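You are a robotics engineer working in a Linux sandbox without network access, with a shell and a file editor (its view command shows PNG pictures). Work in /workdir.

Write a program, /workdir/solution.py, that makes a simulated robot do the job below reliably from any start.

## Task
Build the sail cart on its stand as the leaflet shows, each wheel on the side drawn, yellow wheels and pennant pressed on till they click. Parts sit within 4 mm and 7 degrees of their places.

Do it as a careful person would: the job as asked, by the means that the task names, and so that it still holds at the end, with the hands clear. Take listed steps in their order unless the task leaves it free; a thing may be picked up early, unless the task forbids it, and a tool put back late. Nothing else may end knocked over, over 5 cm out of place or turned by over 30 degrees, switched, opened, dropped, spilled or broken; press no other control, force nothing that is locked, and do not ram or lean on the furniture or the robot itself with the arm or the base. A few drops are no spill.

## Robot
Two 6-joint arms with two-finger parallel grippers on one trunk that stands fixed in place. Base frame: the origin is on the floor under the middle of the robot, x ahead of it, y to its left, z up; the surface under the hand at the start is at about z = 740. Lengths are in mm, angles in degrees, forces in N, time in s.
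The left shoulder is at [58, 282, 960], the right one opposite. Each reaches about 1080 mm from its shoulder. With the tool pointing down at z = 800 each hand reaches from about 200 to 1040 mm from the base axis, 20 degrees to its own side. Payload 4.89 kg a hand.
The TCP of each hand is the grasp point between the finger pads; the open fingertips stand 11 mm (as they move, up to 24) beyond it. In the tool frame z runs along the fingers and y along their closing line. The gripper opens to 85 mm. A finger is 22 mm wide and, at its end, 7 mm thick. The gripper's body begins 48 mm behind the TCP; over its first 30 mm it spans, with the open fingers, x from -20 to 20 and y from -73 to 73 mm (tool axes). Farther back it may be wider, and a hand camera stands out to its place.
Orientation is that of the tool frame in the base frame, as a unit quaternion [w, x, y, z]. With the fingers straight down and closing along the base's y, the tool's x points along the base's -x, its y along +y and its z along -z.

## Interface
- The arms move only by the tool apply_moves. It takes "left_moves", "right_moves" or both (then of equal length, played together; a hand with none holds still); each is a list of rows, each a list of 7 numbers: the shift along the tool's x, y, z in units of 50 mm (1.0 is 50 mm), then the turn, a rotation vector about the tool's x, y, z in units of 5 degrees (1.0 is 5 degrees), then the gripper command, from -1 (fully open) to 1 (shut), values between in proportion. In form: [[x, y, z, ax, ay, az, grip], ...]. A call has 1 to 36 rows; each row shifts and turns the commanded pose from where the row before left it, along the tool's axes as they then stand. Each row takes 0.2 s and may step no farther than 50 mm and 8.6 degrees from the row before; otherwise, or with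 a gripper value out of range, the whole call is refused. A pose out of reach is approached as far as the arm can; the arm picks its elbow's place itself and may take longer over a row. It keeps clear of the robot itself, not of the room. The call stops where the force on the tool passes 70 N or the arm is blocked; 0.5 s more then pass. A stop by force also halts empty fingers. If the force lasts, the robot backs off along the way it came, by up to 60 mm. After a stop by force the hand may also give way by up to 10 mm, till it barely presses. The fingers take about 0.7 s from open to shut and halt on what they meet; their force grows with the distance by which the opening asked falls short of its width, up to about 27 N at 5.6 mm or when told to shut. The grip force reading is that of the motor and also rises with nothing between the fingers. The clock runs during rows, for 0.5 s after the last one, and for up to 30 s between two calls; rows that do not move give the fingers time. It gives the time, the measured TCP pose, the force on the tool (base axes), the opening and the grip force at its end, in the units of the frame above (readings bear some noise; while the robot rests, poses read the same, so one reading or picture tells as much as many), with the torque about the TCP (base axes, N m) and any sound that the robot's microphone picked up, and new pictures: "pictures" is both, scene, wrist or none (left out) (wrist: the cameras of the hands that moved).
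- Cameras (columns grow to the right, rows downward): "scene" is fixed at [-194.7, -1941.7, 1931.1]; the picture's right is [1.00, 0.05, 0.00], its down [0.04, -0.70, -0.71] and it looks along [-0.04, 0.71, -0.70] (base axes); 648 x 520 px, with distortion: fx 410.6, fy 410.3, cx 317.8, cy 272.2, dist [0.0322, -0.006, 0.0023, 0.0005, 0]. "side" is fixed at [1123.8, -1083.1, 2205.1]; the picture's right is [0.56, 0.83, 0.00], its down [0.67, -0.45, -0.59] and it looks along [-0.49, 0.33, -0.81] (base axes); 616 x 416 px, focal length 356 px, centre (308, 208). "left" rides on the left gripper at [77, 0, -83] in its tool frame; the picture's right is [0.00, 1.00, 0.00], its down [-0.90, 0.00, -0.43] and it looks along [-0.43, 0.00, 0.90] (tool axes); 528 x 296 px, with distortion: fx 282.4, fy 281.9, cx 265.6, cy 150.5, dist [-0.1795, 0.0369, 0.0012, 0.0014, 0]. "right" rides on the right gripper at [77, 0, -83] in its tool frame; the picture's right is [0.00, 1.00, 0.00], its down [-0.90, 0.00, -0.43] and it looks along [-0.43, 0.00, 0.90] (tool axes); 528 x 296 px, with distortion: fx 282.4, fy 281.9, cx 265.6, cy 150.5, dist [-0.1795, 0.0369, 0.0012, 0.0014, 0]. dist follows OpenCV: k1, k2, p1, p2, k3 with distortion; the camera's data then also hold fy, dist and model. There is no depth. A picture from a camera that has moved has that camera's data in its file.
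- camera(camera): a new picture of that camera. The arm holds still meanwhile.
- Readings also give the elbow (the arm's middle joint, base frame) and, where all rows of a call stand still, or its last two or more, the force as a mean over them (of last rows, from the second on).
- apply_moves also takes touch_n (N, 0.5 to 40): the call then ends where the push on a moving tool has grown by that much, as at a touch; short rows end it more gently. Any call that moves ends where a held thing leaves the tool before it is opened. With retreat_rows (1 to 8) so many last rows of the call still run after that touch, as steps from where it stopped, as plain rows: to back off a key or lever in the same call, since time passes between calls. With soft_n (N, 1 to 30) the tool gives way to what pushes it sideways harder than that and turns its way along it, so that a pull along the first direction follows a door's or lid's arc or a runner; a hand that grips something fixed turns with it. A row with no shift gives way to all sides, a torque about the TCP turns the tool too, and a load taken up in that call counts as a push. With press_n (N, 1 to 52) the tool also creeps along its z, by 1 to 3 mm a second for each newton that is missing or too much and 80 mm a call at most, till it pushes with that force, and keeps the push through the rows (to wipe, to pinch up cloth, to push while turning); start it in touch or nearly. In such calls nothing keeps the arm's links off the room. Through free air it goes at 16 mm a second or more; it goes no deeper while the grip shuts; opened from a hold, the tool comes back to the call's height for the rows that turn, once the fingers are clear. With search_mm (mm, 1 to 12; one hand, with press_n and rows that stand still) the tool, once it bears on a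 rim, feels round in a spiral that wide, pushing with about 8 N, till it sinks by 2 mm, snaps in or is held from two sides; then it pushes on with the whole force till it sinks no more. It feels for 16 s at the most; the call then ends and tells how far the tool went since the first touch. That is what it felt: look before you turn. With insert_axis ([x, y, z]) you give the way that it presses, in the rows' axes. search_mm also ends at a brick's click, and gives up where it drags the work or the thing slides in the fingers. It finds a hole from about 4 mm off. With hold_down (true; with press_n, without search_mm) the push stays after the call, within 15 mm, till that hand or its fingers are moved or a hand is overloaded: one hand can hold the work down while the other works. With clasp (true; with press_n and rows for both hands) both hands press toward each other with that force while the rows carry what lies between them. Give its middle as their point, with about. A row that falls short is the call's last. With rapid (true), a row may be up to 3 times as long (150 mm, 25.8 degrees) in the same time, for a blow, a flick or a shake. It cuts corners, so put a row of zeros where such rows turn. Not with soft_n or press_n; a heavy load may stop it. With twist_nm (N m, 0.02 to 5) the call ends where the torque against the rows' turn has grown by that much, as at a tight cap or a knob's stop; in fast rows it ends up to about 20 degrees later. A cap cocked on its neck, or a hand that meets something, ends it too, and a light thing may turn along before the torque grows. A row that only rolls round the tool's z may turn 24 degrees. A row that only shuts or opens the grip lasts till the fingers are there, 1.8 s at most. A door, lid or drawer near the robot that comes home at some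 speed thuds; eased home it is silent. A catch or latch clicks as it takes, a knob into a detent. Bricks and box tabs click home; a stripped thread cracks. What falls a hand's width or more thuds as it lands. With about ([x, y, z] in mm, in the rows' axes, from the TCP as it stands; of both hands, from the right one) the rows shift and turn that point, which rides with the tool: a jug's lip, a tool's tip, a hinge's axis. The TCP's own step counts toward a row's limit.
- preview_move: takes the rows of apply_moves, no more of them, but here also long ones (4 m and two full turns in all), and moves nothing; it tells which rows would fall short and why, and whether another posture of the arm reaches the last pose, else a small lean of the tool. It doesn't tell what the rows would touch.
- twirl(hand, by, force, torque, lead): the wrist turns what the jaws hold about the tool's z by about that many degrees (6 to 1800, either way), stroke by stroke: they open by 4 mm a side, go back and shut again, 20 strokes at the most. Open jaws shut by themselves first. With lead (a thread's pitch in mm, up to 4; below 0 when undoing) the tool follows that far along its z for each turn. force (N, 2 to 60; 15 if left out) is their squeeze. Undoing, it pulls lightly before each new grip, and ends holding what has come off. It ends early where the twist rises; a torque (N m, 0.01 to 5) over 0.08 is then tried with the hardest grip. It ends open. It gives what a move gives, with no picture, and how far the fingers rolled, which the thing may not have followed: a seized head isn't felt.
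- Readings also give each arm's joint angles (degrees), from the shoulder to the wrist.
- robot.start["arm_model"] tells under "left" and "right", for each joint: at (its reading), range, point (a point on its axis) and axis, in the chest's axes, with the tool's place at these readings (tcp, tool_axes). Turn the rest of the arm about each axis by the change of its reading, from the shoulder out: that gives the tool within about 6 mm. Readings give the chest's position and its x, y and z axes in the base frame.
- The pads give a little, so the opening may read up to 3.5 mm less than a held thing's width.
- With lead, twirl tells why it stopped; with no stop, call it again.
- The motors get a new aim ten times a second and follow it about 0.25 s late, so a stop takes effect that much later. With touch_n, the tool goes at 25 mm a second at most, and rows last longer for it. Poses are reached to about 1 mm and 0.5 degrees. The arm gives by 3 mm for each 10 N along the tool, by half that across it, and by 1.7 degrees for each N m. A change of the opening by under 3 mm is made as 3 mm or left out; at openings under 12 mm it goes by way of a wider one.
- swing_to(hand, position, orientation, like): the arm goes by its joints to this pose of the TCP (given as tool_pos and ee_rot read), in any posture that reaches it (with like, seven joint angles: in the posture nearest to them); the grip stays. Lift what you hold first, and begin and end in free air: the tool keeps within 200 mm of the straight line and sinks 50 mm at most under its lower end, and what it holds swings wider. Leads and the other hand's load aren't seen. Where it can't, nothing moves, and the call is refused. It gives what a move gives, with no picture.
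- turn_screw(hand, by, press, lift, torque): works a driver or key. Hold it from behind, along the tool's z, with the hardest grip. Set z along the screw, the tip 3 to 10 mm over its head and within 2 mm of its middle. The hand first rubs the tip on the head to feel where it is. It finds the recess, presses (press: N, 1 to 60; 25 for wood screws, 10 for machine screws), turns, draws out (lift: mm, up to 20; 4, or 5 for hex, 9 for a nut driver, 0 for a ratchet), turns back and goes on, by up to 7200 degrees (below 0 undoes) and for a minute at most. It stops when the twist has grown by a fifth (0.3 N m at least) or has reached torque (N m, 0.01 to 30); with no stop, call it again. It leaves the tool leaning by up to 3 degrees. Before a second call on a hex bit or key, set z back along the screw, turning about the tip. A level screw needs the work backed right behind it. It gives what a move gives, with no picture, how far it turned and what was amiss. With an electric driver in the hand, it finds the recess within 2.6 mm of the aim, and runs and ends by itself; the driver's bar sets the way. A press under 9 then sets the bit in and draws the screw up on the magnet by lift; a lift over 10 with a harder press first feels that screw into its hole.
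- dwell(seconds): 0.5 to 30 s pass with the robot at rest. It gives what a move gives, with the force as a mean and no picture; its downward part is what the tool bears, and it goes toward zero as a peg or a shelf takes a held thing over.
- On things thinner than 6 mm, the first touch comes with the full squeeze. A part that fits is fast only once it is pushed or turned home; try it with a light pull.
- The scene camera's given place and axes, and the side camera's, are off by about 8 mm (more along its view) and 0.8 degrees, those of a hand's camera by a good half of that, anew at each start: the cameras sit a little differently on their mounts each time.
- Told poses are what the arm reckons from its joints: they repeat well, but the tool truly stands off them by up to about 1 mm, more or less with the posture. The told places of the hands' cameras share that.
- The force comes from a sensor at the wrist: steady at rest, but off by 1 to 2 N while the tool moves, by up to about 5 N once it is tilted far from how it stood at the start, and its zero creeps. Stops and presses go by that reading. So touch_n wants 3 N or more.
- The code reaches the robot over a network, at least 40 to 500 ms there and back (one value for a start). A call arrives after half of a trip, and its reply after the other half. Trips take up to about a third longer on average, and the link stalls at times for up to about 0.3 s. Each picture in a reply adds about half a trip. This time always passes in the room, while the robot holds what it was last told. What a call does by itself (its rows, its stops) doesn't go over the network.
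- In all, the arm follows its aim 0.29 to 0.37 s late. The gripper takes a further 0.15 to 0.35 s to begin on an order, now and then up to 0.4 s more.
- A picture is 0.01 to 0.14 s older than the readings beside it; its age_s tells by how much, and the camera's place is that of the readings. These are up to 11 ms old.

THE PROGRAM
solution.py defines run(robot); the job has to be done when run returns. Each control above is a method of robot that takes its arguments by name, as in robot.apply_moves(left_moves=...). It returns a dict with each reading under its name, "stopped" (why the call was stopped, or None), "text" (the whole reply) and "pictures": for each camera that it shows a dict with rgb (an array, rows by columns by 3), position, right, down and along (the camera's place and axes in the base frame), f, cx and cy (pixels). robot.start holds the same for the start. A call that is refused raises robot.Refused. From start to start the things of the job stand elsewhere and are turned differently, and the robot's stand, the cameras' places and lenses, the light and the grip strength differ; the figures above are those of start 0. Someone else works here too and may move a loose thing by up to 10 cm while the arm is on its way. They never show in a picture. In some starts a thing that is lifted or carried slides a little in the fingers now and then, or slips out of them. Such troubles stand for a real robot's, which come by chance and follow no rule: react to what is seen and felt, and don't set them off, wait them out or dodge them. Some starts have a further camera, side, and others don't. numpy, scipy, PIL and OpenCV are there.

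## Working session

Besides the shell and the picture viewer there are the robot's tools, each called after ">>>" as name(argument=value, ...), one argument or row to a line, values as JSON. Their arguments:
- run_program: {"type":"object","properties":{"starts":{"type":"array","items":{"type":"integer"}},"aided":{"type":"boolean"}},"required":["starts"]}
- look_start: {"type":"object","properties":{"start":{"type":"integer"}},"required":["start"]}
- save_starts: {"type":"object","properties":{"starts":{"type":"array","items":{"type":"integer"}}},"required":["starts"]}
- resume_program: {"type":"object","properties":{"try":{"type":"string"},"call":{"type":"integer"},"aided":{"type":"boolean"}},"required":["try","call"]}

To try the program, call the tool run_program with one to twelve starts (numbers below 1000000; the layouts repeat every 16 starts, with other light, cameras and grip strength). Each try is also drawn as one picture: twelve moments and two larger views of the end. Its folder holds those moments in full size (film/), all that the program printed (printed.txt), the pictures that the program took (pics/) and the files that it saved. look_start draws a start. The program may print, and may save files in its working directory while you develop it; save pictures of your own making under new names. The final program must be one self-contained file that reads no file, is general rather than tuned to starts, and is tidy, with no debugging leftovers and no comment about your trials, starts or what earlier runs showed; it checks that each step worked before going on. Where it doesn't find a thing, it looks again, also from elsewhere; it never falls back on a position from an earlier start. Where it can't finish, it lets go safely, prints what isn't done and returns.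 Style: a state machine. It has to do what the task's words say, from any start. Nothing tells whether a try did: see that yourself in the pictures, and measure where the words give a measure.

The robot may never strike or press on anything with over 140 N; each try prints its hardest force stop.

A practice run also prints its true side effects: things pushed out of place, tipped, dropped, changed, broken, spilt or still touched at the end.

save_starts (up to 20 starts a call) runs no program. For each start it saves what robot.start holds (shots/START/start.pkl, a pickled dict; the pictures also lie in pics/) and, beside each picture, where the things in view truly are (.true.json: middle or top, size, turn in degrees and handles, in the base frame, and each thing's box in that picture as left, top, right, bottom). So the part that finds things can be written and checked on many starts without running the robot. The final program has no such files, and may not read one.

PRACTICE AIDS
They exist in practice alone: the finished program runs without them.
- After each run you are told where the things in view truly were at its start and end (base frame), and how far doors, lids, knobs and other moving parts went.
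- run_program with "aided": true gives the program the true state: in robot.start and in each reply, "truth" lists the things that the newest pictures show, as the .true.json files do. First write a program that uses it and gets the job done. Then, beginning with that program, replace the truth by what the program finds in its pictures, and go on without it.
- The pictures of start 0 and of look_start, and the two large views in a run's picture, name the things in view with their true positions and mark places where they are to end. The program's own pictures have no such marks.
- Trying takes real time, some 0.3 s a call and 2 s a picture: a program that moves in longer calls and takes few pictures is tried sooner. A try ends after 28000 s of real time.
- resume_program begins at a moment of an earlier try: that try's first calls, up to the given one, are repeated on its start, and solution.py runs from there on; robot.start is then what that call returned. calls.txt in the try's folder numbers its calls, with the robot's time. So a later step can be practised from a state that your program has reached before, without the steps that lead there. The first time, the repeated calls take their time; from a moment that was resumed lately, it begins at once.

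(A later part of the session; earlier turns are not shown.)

View /workdir/v/a.png

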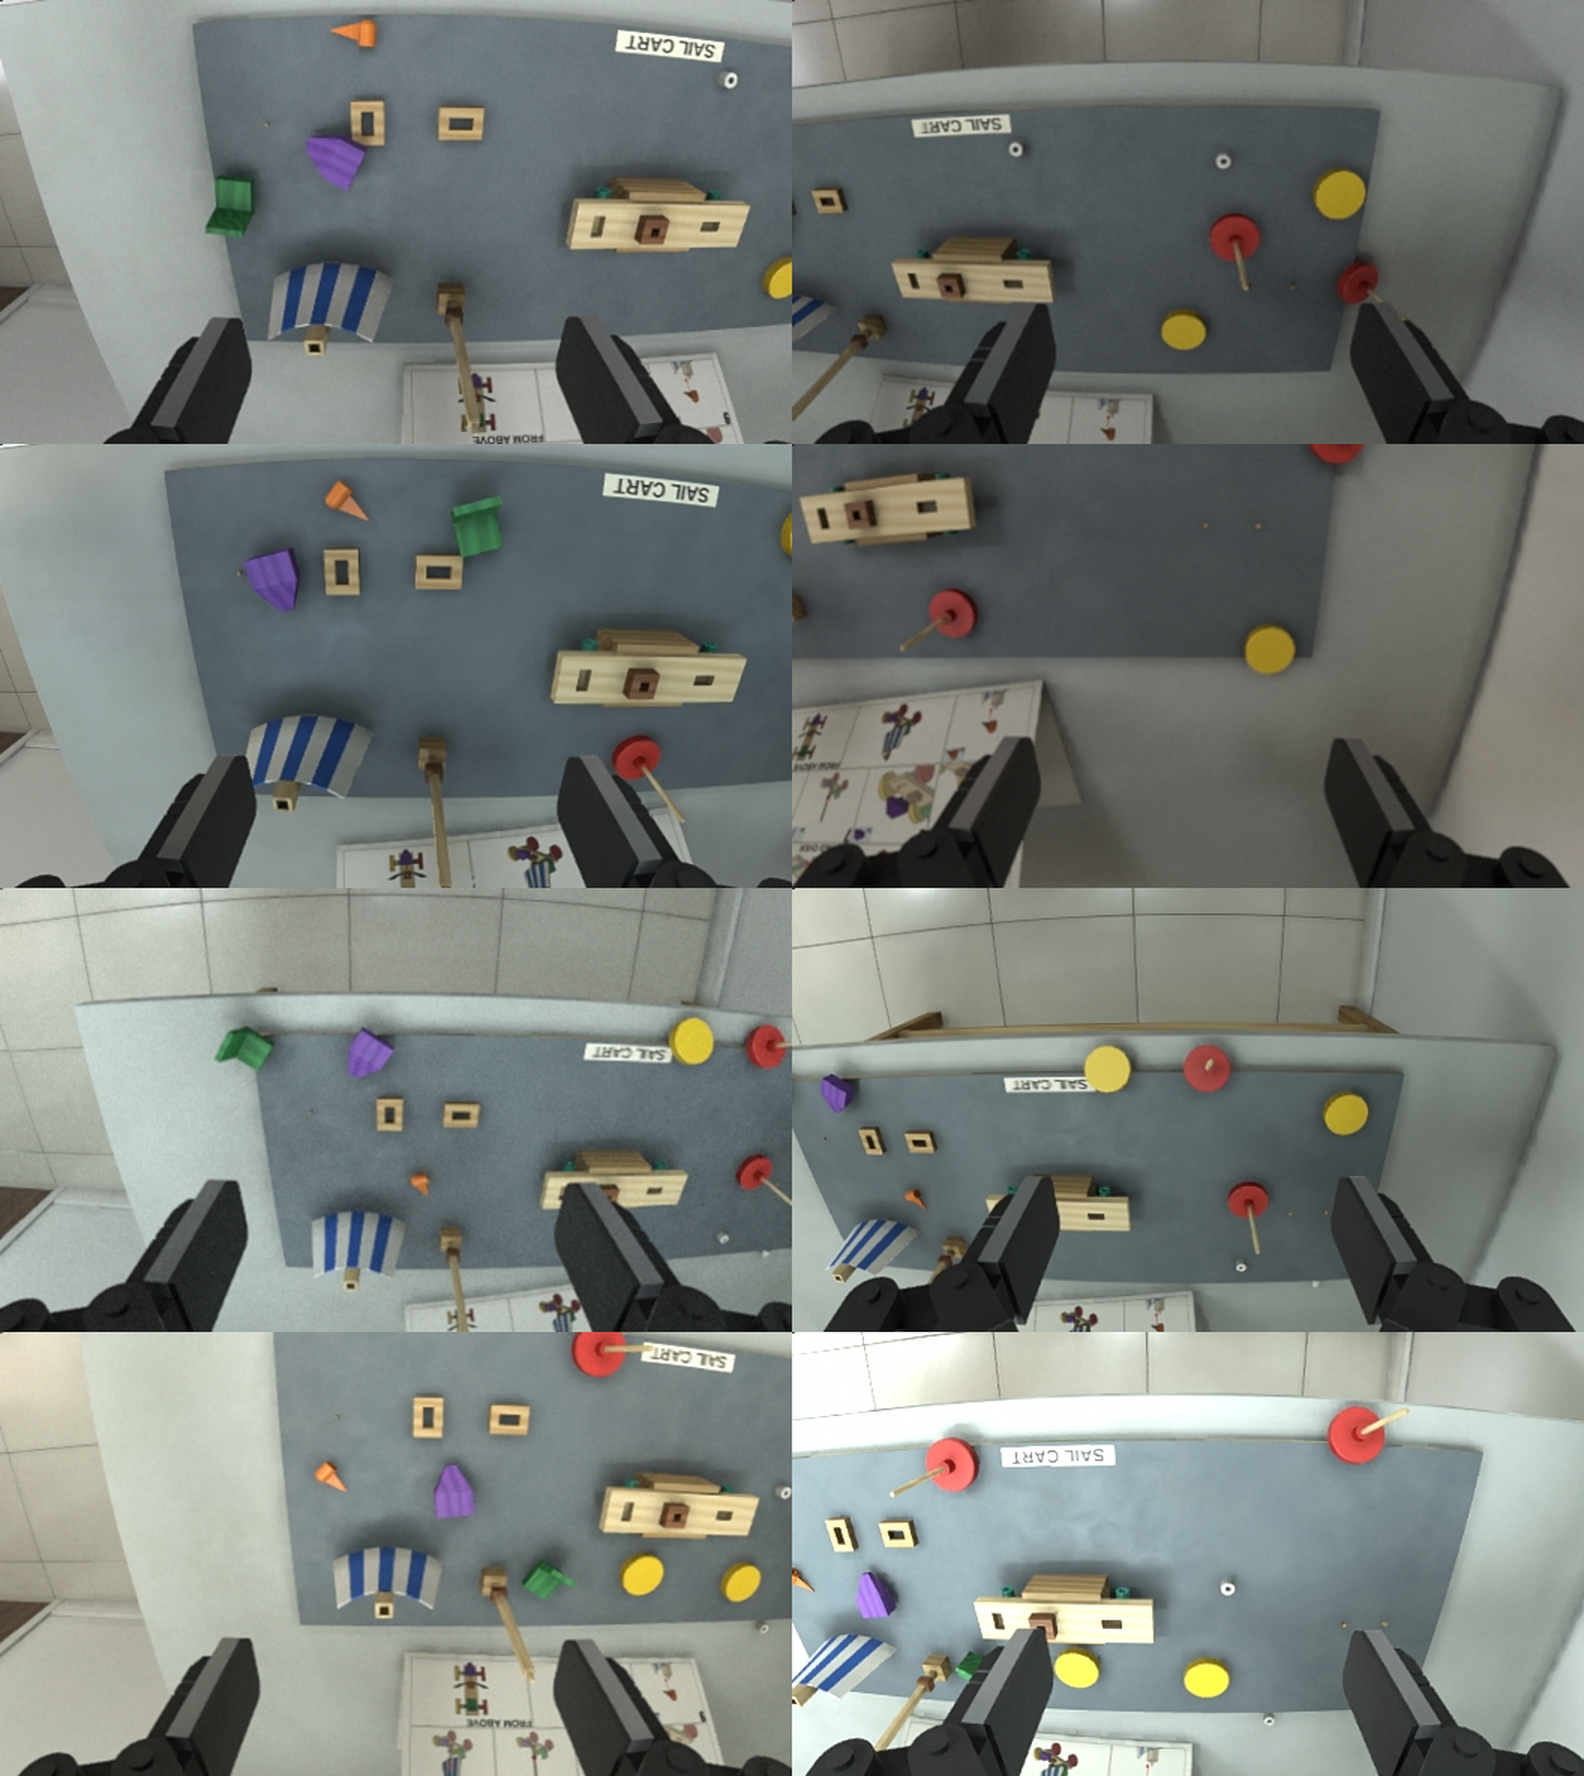

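View /workdir/v/b.png

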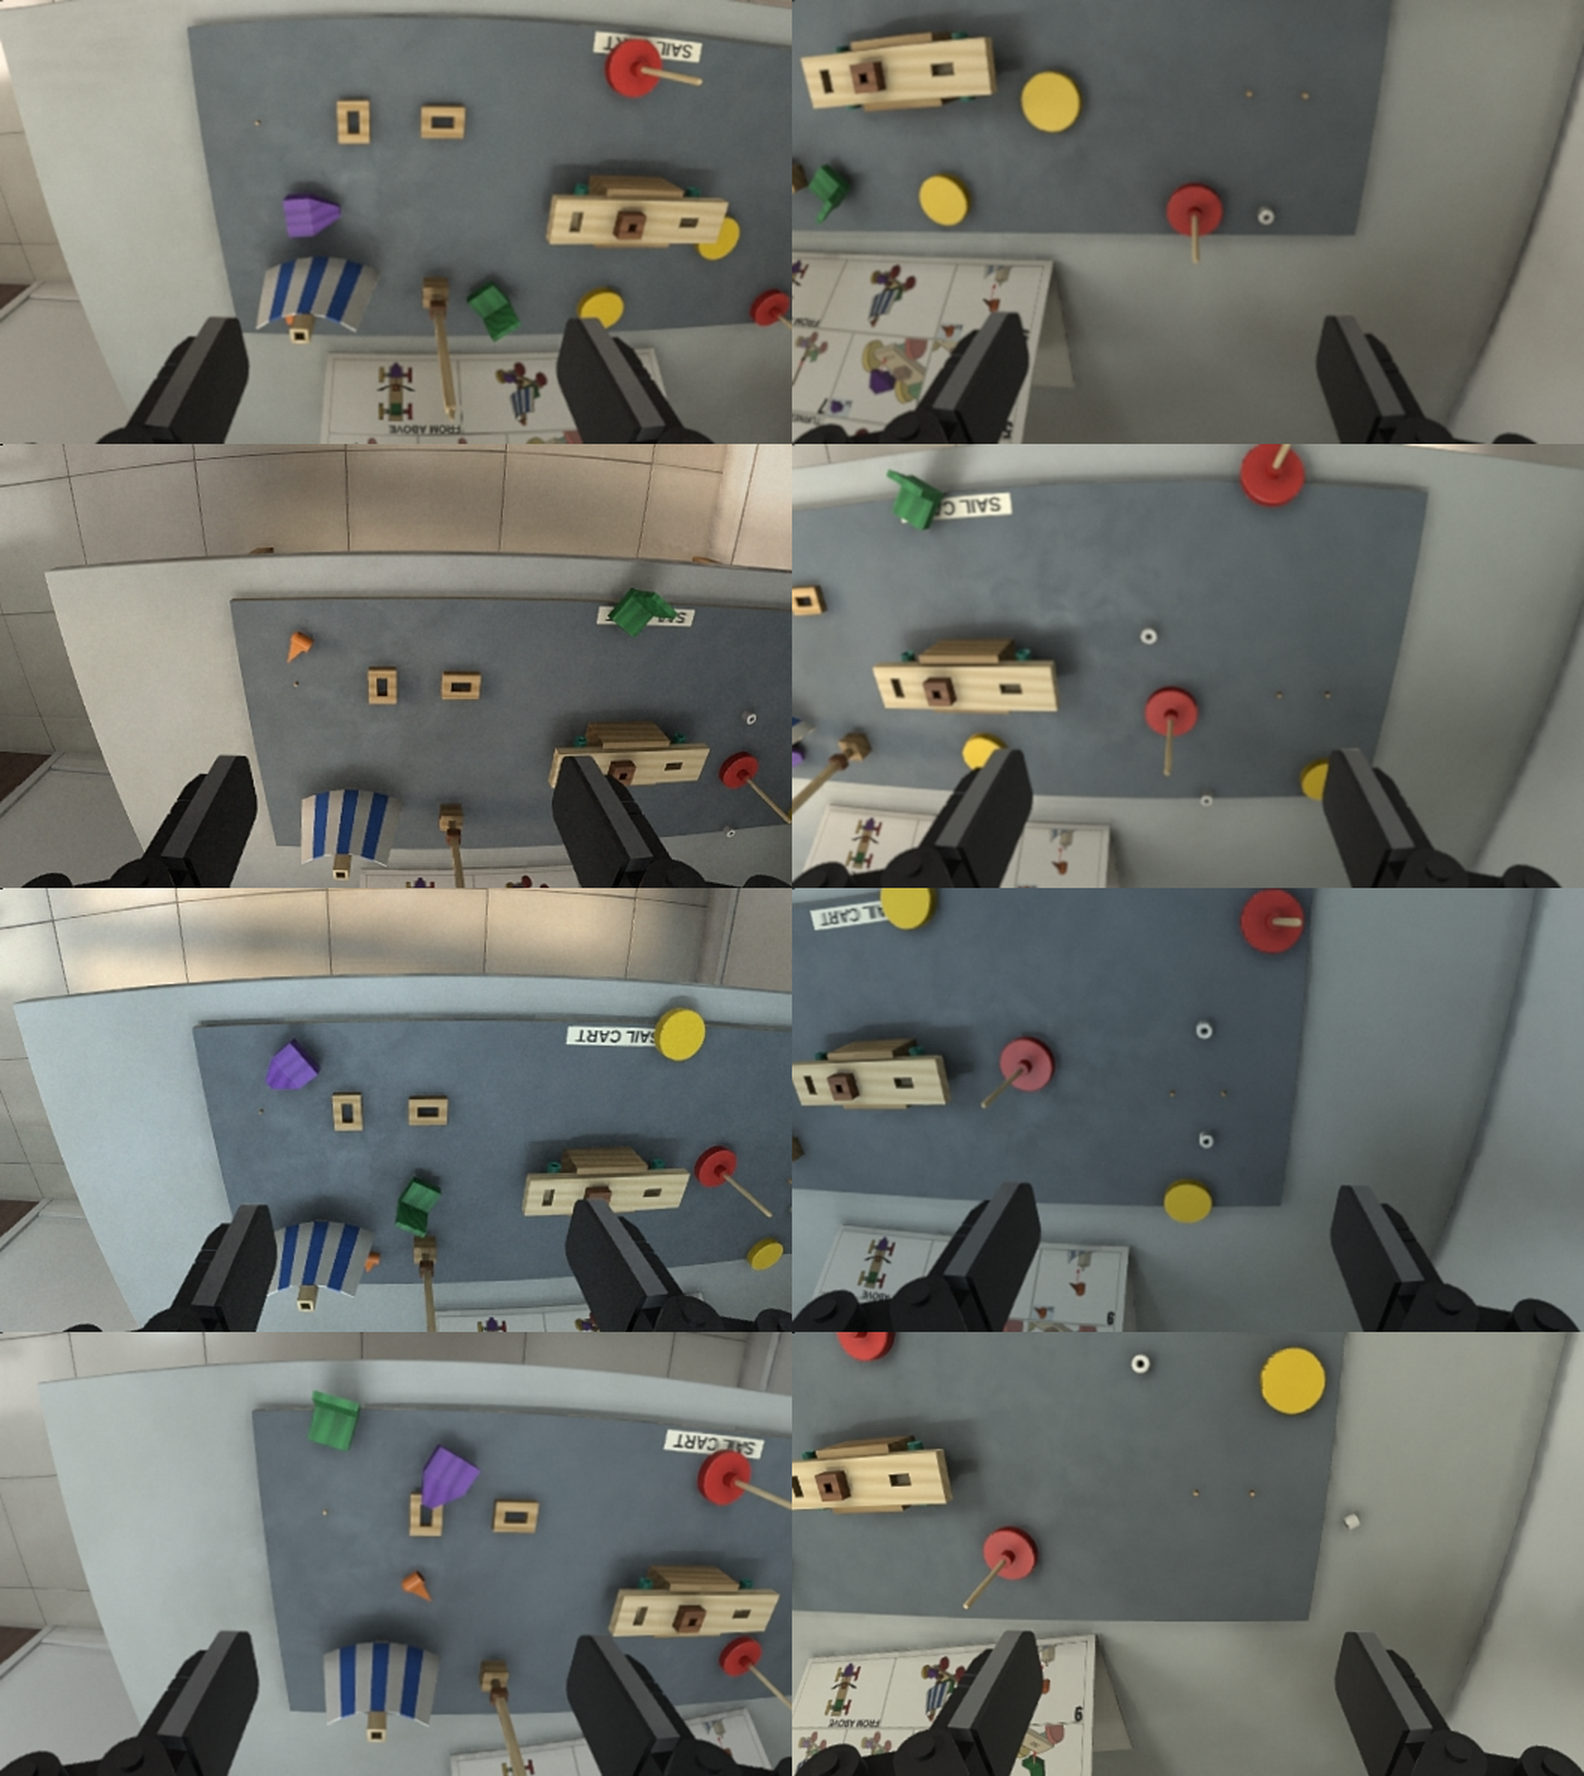

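```bash
cd /workdir; mkdir -p dev; cat > dev/base.py <<'E'
import numpy as np, cv2, pickle
from scipy.spatial.transform import Rotation as Rot
DOWN=np.array([[-1.,0,0],[0,1,0],[0,0,-1]])
CAM=np.array([77.,0,-83])
def Rx(a): return Rot.from_euler('x',a,degrees=True).as_matrix()
def Ry(a): return Rot.from_euler('y',a,degrees=True).as_matrix()
def Rz(a): return Rot.from_euler('z',a,degrees=True).as_matrix()
def q2R(q): return Rot.from_quat([q[1],q[2],q[3],q[0]]).as_matrix()
def R2q(R):
    q=Rot.from_matrix(R).as_quat(); return [q[3],q[0],q[1],q[2]]
class B:
    def __init__(s,robot):
        s.r=robot; s.last=robot.start; s.g={'left':-1.,'right':-1.}; s.n=0
    def pose(s,h): return np.array(s.last[h+'_tool_pos']),q2R(s.last[h+'_ee_rot'])
    def rows(s,p0,R0,p1,R1,g,step=45,rot=8.):
        rv=Rot.from_matrix(R0.T@R1).as_rotvec(degrees=True)
        n=int(max(1,np.ceil(np.linalg.norm(p1-p0)/step),np.ceil(np.linalg.norm(rv)/rot)))
        out=[];R=R0
        for i in range(n):
            out.append([*(R.T@(p1-p0)/n/50),*(rv/n/5),g]); R=R@Rot.from_rotvec(rv/n,degrees=True).as_matrix()
        return [[float(v) for v in r] for r in out]
    def go(s,h,p,R=None,g=None,step=45,rot=8.,**k):
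        p0,R0=s.pose(h)
        if R is None:R=R0
        if g is not None:s.g[h]=g
        rows=s.rows(p0,R0,np.array(p,float),R,s.g[h],step,rot)
        for i in range(0,len(rows),36):
            s.last=s.r.apply_moves(**{h+'_moves':rows[i:i+36]},**k)
            if s.last['stopped']: print('STOP',s.last['stopped']);break
        p1,R1=s.pose(h)
        print(h,'t',s.last['t'],'at',p1,'err',np.round(p1-p,1),np.round(Rot.from_matrix(R1@R.T).as_rotvec(degrees=True),1),'F',s.last[h+'_wrist_force'],'J',s.last[h+'_joint angles'],'op',s.last[h+'_opening'])
        return s.last
    def grip(s,h,g):
        s.g[h]=g
        s.last=s.r.apply_moves(**{h+'_moves':[[0,0,0,0,0,0,g]]})
        print('grip',s.last[h+'_opening'],s.last[h+'_grasp_force'])
    def pic(s,h,name):
        r=s.r.camera(camera=h); p=r['pictures'][h]
        p=dict(p); p['reading']={k:v for k,v in r.items() if k!='pictures'}
        pickle.dump(p,open(name+'.pkl','wb'))
        cv2.imwrite(name+'.png',p['rgb'][:,:,::-1]); return p
    def camto(s,h,target,dist,R,**k):
        al=R@np.array([-0.43,0,0.903])
        s.go(h,np.array(target)-al*dist-R@CAM,R,**k)
E
cat dev/base.py > solution.py; cat >> solution.py <<'E'
def run(robot):
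    b=B(robot)
    print([k for k in dir(robot) if not k.startswith('_')])
    R=Ry(-38)@DOWN
    b.go('right',[600,-350,1100])
    b.camto('left',[1007,76,873],330,R); b.pic('left','leaf')
    print(b.last['text'])
    k=0
    for z in (50,-50):
        for y in (180,76,-30):
            b.camto('left',[1007+z*0.5,y,873+z],175,R); b.pic('left','leaf%d'%k); k+=1
E
```

```text
(no output)
```

>>> run_program(
  starts=[0],
)

```text
start 0: the program ran to its end; ended at 16 s after 15 calls; force stops 0; side effects: none; picture: runs/002_start0/film.png
truly, at the start (base frame, mm): wheel axle middle [691.0, 325.0, 803.0], turned 178.0 degrees; axle bead middle [607.0, 310.0, 757.0], turned 48.0 degrees; wheel axle middle [752.0, 489.0, 797.0], turned -69.0 degrees; axle bead middle [593.0, 107.0, 757.0], turned -43.0 degrees; cart mast middle [825.0, -145.0, 840.0], turned -90.0 degrees; striped sail middle [796.0, -265.0, 811.0], turned 180.0 degrees; cart seat middle [712.0, -350.0, 774.0], turned 173.0 degrees; cart nose middle [671.0, -256.0, 764.0], turned -117.0 degrees; cart wheel middle [815.0, 271.0, 757.0], turned 93.0 degrees; cart wheel middle [641.0, 431.0, 757.0], turned -169.0 degrees; mast pennant middle [570.0, -236.0, 756.0], turned -94.0 degrees; cart chassis middle [725.0, 45.0, 793.0], turned -90.0 degrees; sail cart board middle [725.0, 45.0, 766.0], turned -90.0 degrees
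truly, at the end (base frame, mm): wheel axle middle [691.0, 325.0, 803.0], turned 178.0 degrees; wheel axle middle [752.0, 489.0, 797.0], turned -69.0 degrees; axle bead middle [593.0, 107.0, 757.0], turned -43.0 degrees; cart mast middle [825.0, -145.0, 840.0], turned -90.0 degrees; striped sail middle [796.0, -265.0, 811.0], turned 180.0 degrees; cart seat middle [712.0, -350.0, 774.0], turned 173.0 degrees; cart nose middle [671.0, -256.0, 764.0], turned -117.0 degrees; cart wheel middle [815.0, 271.0, 757.0], turned 93.0 degrees; cart wheel middle [641.0, 431.0, 757.0], turned -169.0 degrees; mast pennant middle [570.0, -236.0, 756.0], turned -94.0 degrees; sail cart leaflet middle [1033.0, 16.0, 873.0], turned -91.0 degrees; cart chassis middle [725.0, 45.0, 793.0], turned -90.0 degrees; sail cart board middle [725.0, 45.0, 766.0], turned -90.0 degrees
['Refused', 'start']
right t 1.6 at [ 599.6 -350.6 1099.7] err [-0.4 -0.6 -0.3] [ 0.2 -0.1  0. ] F [0.1, 0.1, 0.0] J [-7.0, 5.0, 0.0, 91.1, 96.2, 89.8, -7.0] op 85.3
left t 4.0 at [ 822.8   75.7 1002.4] err [-0.7 -0.3 -0.1] [0.2 0.1 0.1] F [0.0, -0.4, 1.0] J [18.3, 37.0, 0.0, 77.9, 151.3, 101.4, 14.7] op 85.3
t: 4.0
left_tool_pos: [822.8, 75.7, 1002.4]
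left_ee_rot: [0.325, 0.0, 0.946, 0.002]
left_wrist_force: [0.0, -0.4, 1.0]
left_moment: [0.03, 0.06, 0.02]
left_opening: 85.3
left_grasp_force: 0.2
left_joint angles: [18.3, 37.0, 0.0, 77.9, 151.3, 101.4, 14.7]
left_elbow: [300.9, 333.0, 1299.0]
right_tool_pos: [599.6, -350.0, 1099.9]
right_ee_rot: [0.0, 0.0, 1.0, 0.0]
right_wrist_force: [-0.3, 0.0, 0.2]
right_moment: [0.02, -0.03, 0.0]
right_opening: 85.3
right_grasp_force: 0.1
right_joint angles: [-6.9, 5.1, 0.0, 91.0, 96.1, 90.0, -6.9]
right_elbow: [98.1, -418.2, 1382.8]
left joints allow a turn about the tool's z of: [190.0, -160.0]
chest position: [0.0, -0.2, 960.0]
chest axes: [[1.0, -0.0001, 0.0001], [0.0001, 1.0, 0.0], [-0.0001, 0.0, 1.0]]
left t 6.1 at [987.4 179.6 982.7] err [ 0.2 -0.4 -0.5] [0.1 0.1 0. ] F [0.1, -0.4, 1.3] J [7.7, 54.2, 0.0, 50.0, 141.9, 94.8, 6.1] op 85.3
left t 7.9 at [987.4  76.4 984.3] err [0.2 0.4 1.1] [-0.2 -0.1 -0.2] F [0.4, -0.4, 0.6] J [14.7, 60.9, 0.0, 36.8, 134.8, 98.8, 11.6] op 85.3
left t 9.5 at [986.2 -21.8 983.1] err [-1.   8.2 -0.1] [-0.2 -0.4  0.2] F [0.1, 0.0, 0.9] J [21.0, 78.1, 0.0, 2.2, 116.8, 102.8, 17.1] op 85.3
left t 11.9 at [937.2 180.3 883.4] err [0.  0.3 0.2] [-0.1 -0.2 -0. ] F [0.6, 0.0, 1.0] J [8.1, 53.1, 0.0, 68.0, 159.0, 94.9, 6.5] op 85.3
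left t 13.6 at [937.4  75.7 882.5] err [ 0.2 -0.3 -0.7] [0.2 0.2 0.2] F [0.1, -0.4, 0.7] J [15.8, 58.3, 0.0, 57.3, 152.3, 99.8, 12.6] op 85.3
left t 16.1 at [937.2 -28.7 883.1] err [ 0.   1.3 -0.1] [ 0.1  0.2 -0.3] F [0.1, -0.4, 0.7] J [22.6, 66.3, 0.0, 40.8, 142.7, 103.4, 17.8] op 85.3
```

```bash
cd /workdir; ls runs/002_start0 runs/002_start0/*; cat runs/002_start0/calls.txt | head -20
```

```text
runs/002_start0/calls.txt
runs/002_start0/film.png
runs/002_start0/leaf.pkl
runs/002_start0/leaf.png
runs/002_start0/leaf0.pkl
runs/002_start0/leaf0.png
runs/002_start0/leaf1.pkl
runs/002_start0/leaf1.png
runs/002_start0/leaf2.pkl
runs/002_start0/leaf2.png
runs/002_start0/leaf3.pkl
runs/002_start0/leaf3.png
runs/002_start0/leaf4.pkl
runs/002_start0/leaf4.png
runs/002_start0/leaf5.pkl
runs/002_start0/leaf5.png
runs/002_start0/printed.txt
runs/002_start0/solution.py

runs/002_start0:
calls.txt
film
film.png
leaf.pkl
leaf.png
leaf0.pkl
leaf0.png
leaf1.pkl
leaf1.png
leaf2.pkl
leaf2.png
leaf3.pkl
leaf3.png
leaf4.pkl
leaf4.png
leaf5.pkl
leaf5.png
pics
printed.txt
solution.py

runs/002_start0/film:
00_0s.png
01_0s.png
02_6s.png
03_6s.png
04_6s.png
05_6s.png
06_12s.png
07_12s.png
08_12s.png
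09_12s.png
10_16s.png
11_16s.png

runs/002_start0/pics:
000_left.json
000_left.png
000_right.json
000_right.png
000_scene.json
000_scene.png
000_side.json
000_side.png
003_left.json
003_left.png
006_left.json
006_left.png
008_left.json
008_left.png
010_left.json
010_left.png
013_left.json
013_left.png
015_left.json
015_left.png
017_left.json
017_left.png
1 1.6 s apply_moves
2 4.0 s apply_moves
3 4.2 s camera
4 6.1 s apply_moves
5 6.3 s camera
6 7.9 s apply_moves
7 8.1 s camera
8 9.5 s apply_moves
9 9.7 s camera
10 11.9 s apply_moves
11 12.1 s camera
12 13.6 s apply_moves
13 13.7 s camera
14 16.1 s apply_moves
15 16.2 s camera
```

```bash
cd /workdir; python3 - <<'E'
from PIL import Image
d='runs/002_start0/'
i=Image.open(d+'leaf.png').rotate(180); i.resize((i.width*3,i.height*3),Image.LANCZOS).save('v/a.png')
M=Image.new('RGB',(528*2,296*2))
for k,n in enumerate([1,2,4,5]):
    M.paste(Image.open(d+f'leaf{n}.png').rotate(180),((k%2)*528,(k//2)*296))
M.resize((1584,888),Image.LANCZOS).save('v/b.png')
E
```

```text
(no output)
```

View /workdir/v/a.png

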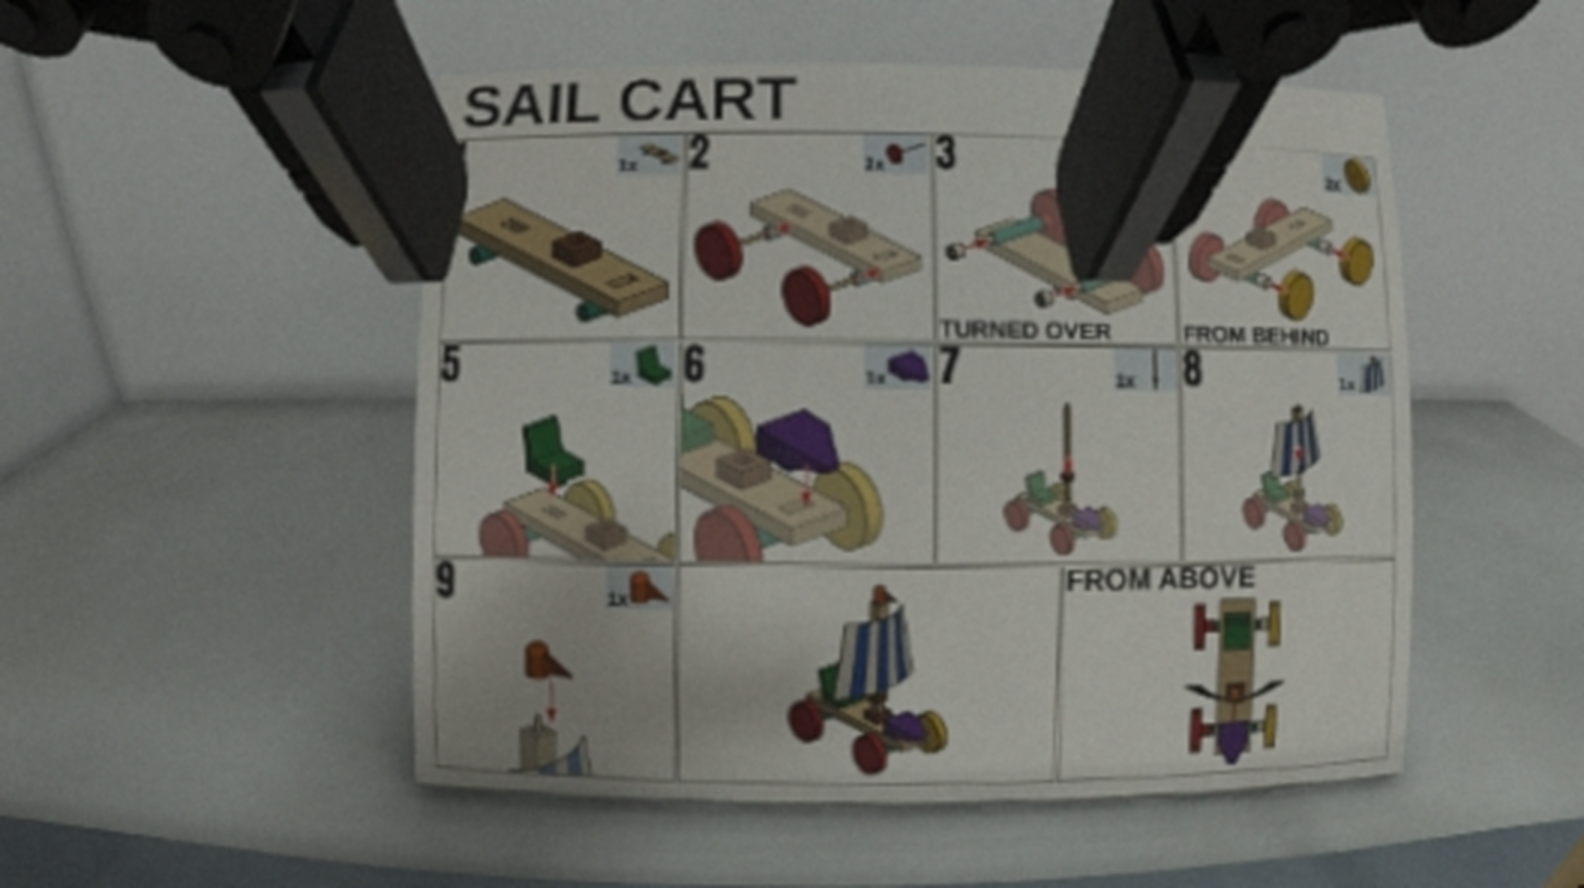

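View /workdir/v/b.png

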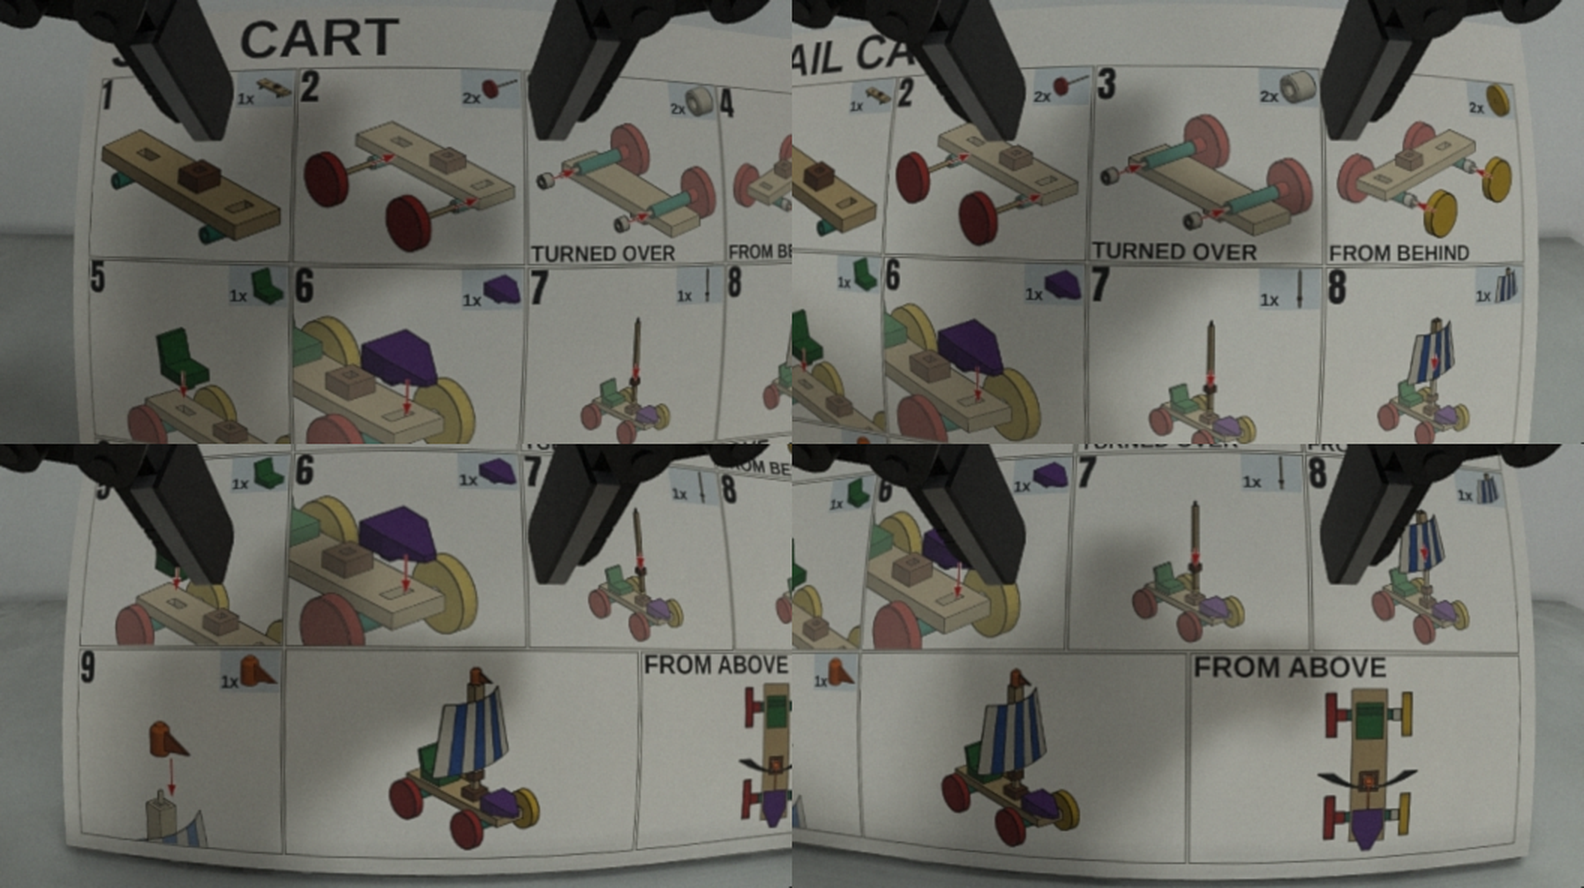

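```bash
cd /workdir; cat dev/base.py > solution.py; cat >> solution.py <<'E'
def run(robot):
    b=B(robot)
    def view(h,name,target,dist,tilt,yaw):
        R=Rz(yaw)@Ry(-tilt)@DOWN
        al=R@np.array([-0.43,0,0.903])
        p=np.array(target)-al*dist-R@CAM
        p0,R0=b.pose(h)
        b.go(h,[p0[0],p0[1],max(p0[2],960)])
        b.go(h,[p[0],p[1],max(p[2],960)],R)
        b.go(h,p,R); b.pic(h,name)
    b.go('right',[600,-350,1100])
    view('left','ch_top',[725,45,800],170,-25,0)
    view('left','ch_near',[700,45,770],165,40,0)
    view('left','ch_end',[725,110,770],165,40,-90)
    view('left','ch_far',[760,90,775],170,25,-135)
    view('left','axle',[691,325,790],190,40,0)
    view('left','wheel',[815,271,751],165,45,-55)
    view('left','bead',[607,310,757],150,0,0)
    b.go('left',[560,300,1000]); b.go('left',[560,400,1070],DOWN)
    view('right','pen_top',[570,-236,756],150,-25,0)
    view('right','pen_a',[570,-236,756],150,30,0)
    view('right','pen_b',[570,-236,756],150,30,80)
    view('right','nose',[671,-256,755],165,45,0)
    view('right','seat',[712,-350,765],175,45,60)
    view('right','mastfoot',[825,-145,770],200,35,0)
    view('right','masttop',[825,-145,900],170,35,0)
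    view('right','sail',[796,-265,830],200,35,10)
    view('right','sailtop',[800,-265,871],150,-25,0)
    view('right','sailside',[800,-265,810],230,35,80)
E
```

```text
(no output)
```

>>> run_program(
  starts=[0],
)

```text
start 0: the program ran to its end; ended at 100 s after 71 calls; force stops 0; side effects: none; picture: runs/003_start0/film.png
truly, at the start (base frame, mm): wheel axle middle [691.0, 325.0, 803.0], turned 178.0 degrees; axle bead middle [607.0, 310.0, 757.0], turned 48.0 degrees; wheel axle middle [752.0, 489.0, 797.0], turned -69.0 degrees; axle bead middle [593.0, 107.0, 757.0], turned -43.0 degrees; cart mast middle [825.0, -145.0, 840.0], turned -90.0 degrees; striped sail middle [796.0, -265.0, 811.0], turned 180.0 degrees; cart seat middle [712.0, -350.0, 774.0], turned 173.0 degrees; cart nose middle [671.0, -256.0, 764.0], turned -117.0 degrees; cart wheel middle [815.0, 271.0, 757.0], turned 93.0 degrees; cart wheel middle [641.0, 431.0, 757.0], turned -169.0 degrees; mast pennant middle [570.0, -236.0, 756.0], turned -94.0 degrees; cart chassis middle [725.0, 45.0, 793.0], turned -90.0 degrees; sail cart board middle [725.0, 45.0, 766.0], turned -90.0 degrees
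truly, at the end (base frame, mm): wheel axle middle [691.0, 325.0, 803.0], turned 178.0 degrees; axle bead middle [633.0, 238.0, 757.0], turned 51.0 degrees; wheel axle middle [752.0, 489.0, 797.0], turned -69.0 degrees; axle bead middle [593.0, 107.0, 757.0], turned -43.0 degrees; cart mast middle [825.0, -145.0, 840.0], turned -90.0 degrees; striped sail middle [796.0, -265.0, 811.0], turned 180.0 degrees; cart seat middle [712.0, -350.0, 774.0], turned 173.0 degrees; cart nose middle [670.0, -257.0, 762.0], turned -118.0 degrees; cart wheel middle [815.0, 271.0, 757.0], turned 93.0 degrees; cart wheel middle [641.0, 431.0, 757.0], turned -169.0 degrees; mast pennant middle [570.0, -236.0, 756.0], turned -94.0 degrees; cart chassis middle [725.0, 45.0, 793.0], turned -90.0 degrees; sail cart board middle [725.0, 45.0, 766.0], turned -90.0 degrees; sail cart leaflet middle [1033.0, 16.0, 873.0], turned -91.0 degrees
[ 687.  -394.5  960.1] err [0.9 0.4 0.1] [-0.3 -0.1  0. ] F [-0.2, -1.7, 0.0] J [-26.7, 17.6, 0.0, 110.1, 131.0, 45.3, -85.5] op 85.3
right t 75.2 at [ 685.6 -394.6  819.4] err [-0.5  0.3  0.1] [0.2 0.1 0.1] F [-0.5, -2.1, 0.5] J [-26.8, 32.7, 0.0, 115.2, 150.9, 45.0, -85.7] op 85.3
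right t 77.0 at [ 685.4 -394.7  960.5] err [-0.2 -0.1  0.5] [-0.1  0.  -0.2] F [-0.6, -1.7, -0.1] J [-26.8, 17.4, 0.0, 110.2, 130.7, 45.1, -85.5] op 85.3
right t 79.5 at [ 761.6 -144.7  960.5] err [-0.   0.3  0.5] [0.1 0.2 0.1] F [-0.6, -1.3, 0.8] J [13.6, 29.6, 0.0, 95.7, 159.4, 97.6, 11.2] op 85.3
right t 80.9 at [ 762.  -145.5  844. ] err [ 0.4 -0.5 -0.8] [ 0.1 -0.2 -0.2] F [-0.9, -1.1, 1.5] J [13.7, 40.3, 0.0, 99.3, 174.1, 97.9, 11.5] op 85.3
right t 82.5 at [ 761.7 -145.1  959.6] err [-0.3  0.4 -0.4] [0. 0. 0.] F [-0.5, -1.5, 0.7] J [13.7, 29.7, 0.0, 95.9, 159.9, 97.9, 11.5] op 85.3
right t 83.5 at [ 787.9 -144.7  960.2] err [0.1 0.3 0.2] [-0.   0.1  0.1] F [-0.7, -0.9, 1.1] J [13.1, 32.3, 0.0, 91.3, 157.8, 97.3, 10.7] op 85.3
right t 84.5 at [ 787.8 -144.8  960.2] err [0.  0.2 0.2] [-0.  -0.   0.1] F [-0.6, -1.1, 0.8] J [13.1, 32.3, 0.0, 91.3, 157.9, 97.4, 10.7] op 85.3
right t 85.8 at [ 787.8 -144.8  960.2] err [0. 0. 0.] [0. 0. 0.] F [-0.6, -0.8, 1.0] J [13.1, 32.3, 0.0, 91.3, 157.9, 97.4, 10.7] op 85.3
right t 87.5 at [ 733.6 -276.5  960. ] err [-0.  -0.5  0. ] [ 0.  -0.  -0.1] F [-0.5, -1.3, 0.9] J [-1.5, 21.1, 0.0, 109.4, 165.0, 83.5, -9.4] op 85.3
right t 88.7 at [ 733.6 -275.1  904.4] err [-0.   0.9 -0.4] [-0.  -0.1 -0. ] F [-0.4, -1.2, 1.3] J [-1.4, 26.8, 0.0, 111.8, 173.0, 83.5, -9.4] op 85.3
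right t 90.2 at [ 733.3 -275.5  960.4] err [-0.3 -0.4  0.4] [ 0.   0.  -0.1] F [-0.4, -1.4, 0.6] J [-1.4, 21.1, 0.0, 109.4, 165.0, 83.5, -9.4] op 85.3
right t 92.8 at [ 829.9 -265.4  959.8] err [-3.6 -0.4 -0.2] [ 0.1 -2.5  0.7] F [0.0, 0.8, 0.0] J [1.4, 70.2, 0.0, 2.4, 50.0, 89.6, 0.7] op 85.3
right t 93.9 at [ 832.2 -265.6  913.2] err [-1.3 -0.6 -0.1] [ 0.1  0.2 -0.2] F [-0.2, 0.7, 0.2] J [1.3, 74.2, 0.0, 1.2, 50.2, 89.3, 1.4] op 85.3
right t 95.1 at [ 830.9 -265.4  923.5] err [ -1.3   0.2 -36.5] [-0.  -0.4 -0. ] F [-0.3, 0.5, -0.5] J [1.3, 72.9, 0.0, 2.4, 50.4, 89.3, 1.4] op 85.3
right t 98.5 at [ 784.4 -353.2  961.1] err [-0.1 -0.1  1.1] [0.2 0.2 0.1] F [-0.1, -1.0, -0.1] J [-16.7, 32.7, 0.0, 79.8, 107.6, 55.1, -98.3] op 85.3
right t 99.7 at [ 784.6 -353.5  898.9] err [ 0.1 -0.4 -0.7] [0.1 0.1 0.1] F [0.0, -1.3, 0.8] J [-16.7, 36.5, 0.0, 83.5, 115.1, 55.2, -98.3] op 85.3
```

```bash
cd /workdir; cat > crop.py <<'E'
import sys,numpy as np
from PIL import Image
def sheet(items,out,cols,size=(520,390),gamma=0.75):
    rows=(len(items)+cols-1)//cols
    M=Image.new('RGB',(size[0]*cols,size[1]*rows))
    for k,(f,box) in enumerate(items):
        i=Image.open(f).convert('RGB') if isinstance(f,str) else Image.fromarray(f)
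        if box: i=i.crop(box)
        s=min(size[0]/i.width,size[1]/i.height)
        i=i.rotate(180).resize((int(i.width*s),int(i.height*s)),Image.BICUBIC)
        a=(np.array(i)/255.)**gamma*255
        M.paste(Image.fromarray(a.astype('uint8')),((k%cols)*size[0],(k//cols)*size[1]))
    M.save(out)
E
python3 - <<'E'
from crop import *
d='runs/003_start0/'
sheet([(d+n+'.png',(64,30,464,270)) for n in ['ch_top','ch_near','ch_end','ch_far']],'v/a.png',2,(800,480))
sheet([(d+n+'.png',(185,90,345,210)) for n in ['wheel','pen_top','pen_a','pen_b','nose','seat']],'v/b.png',3,(480,360))
sheet([(d+n+'.png',(135,30,395,290)) for n in ['axle','mastfoot','masttop','sail','sailtop','sailside']],'v/c.png',3,(480,480))
E
```

```text
(no output)
```

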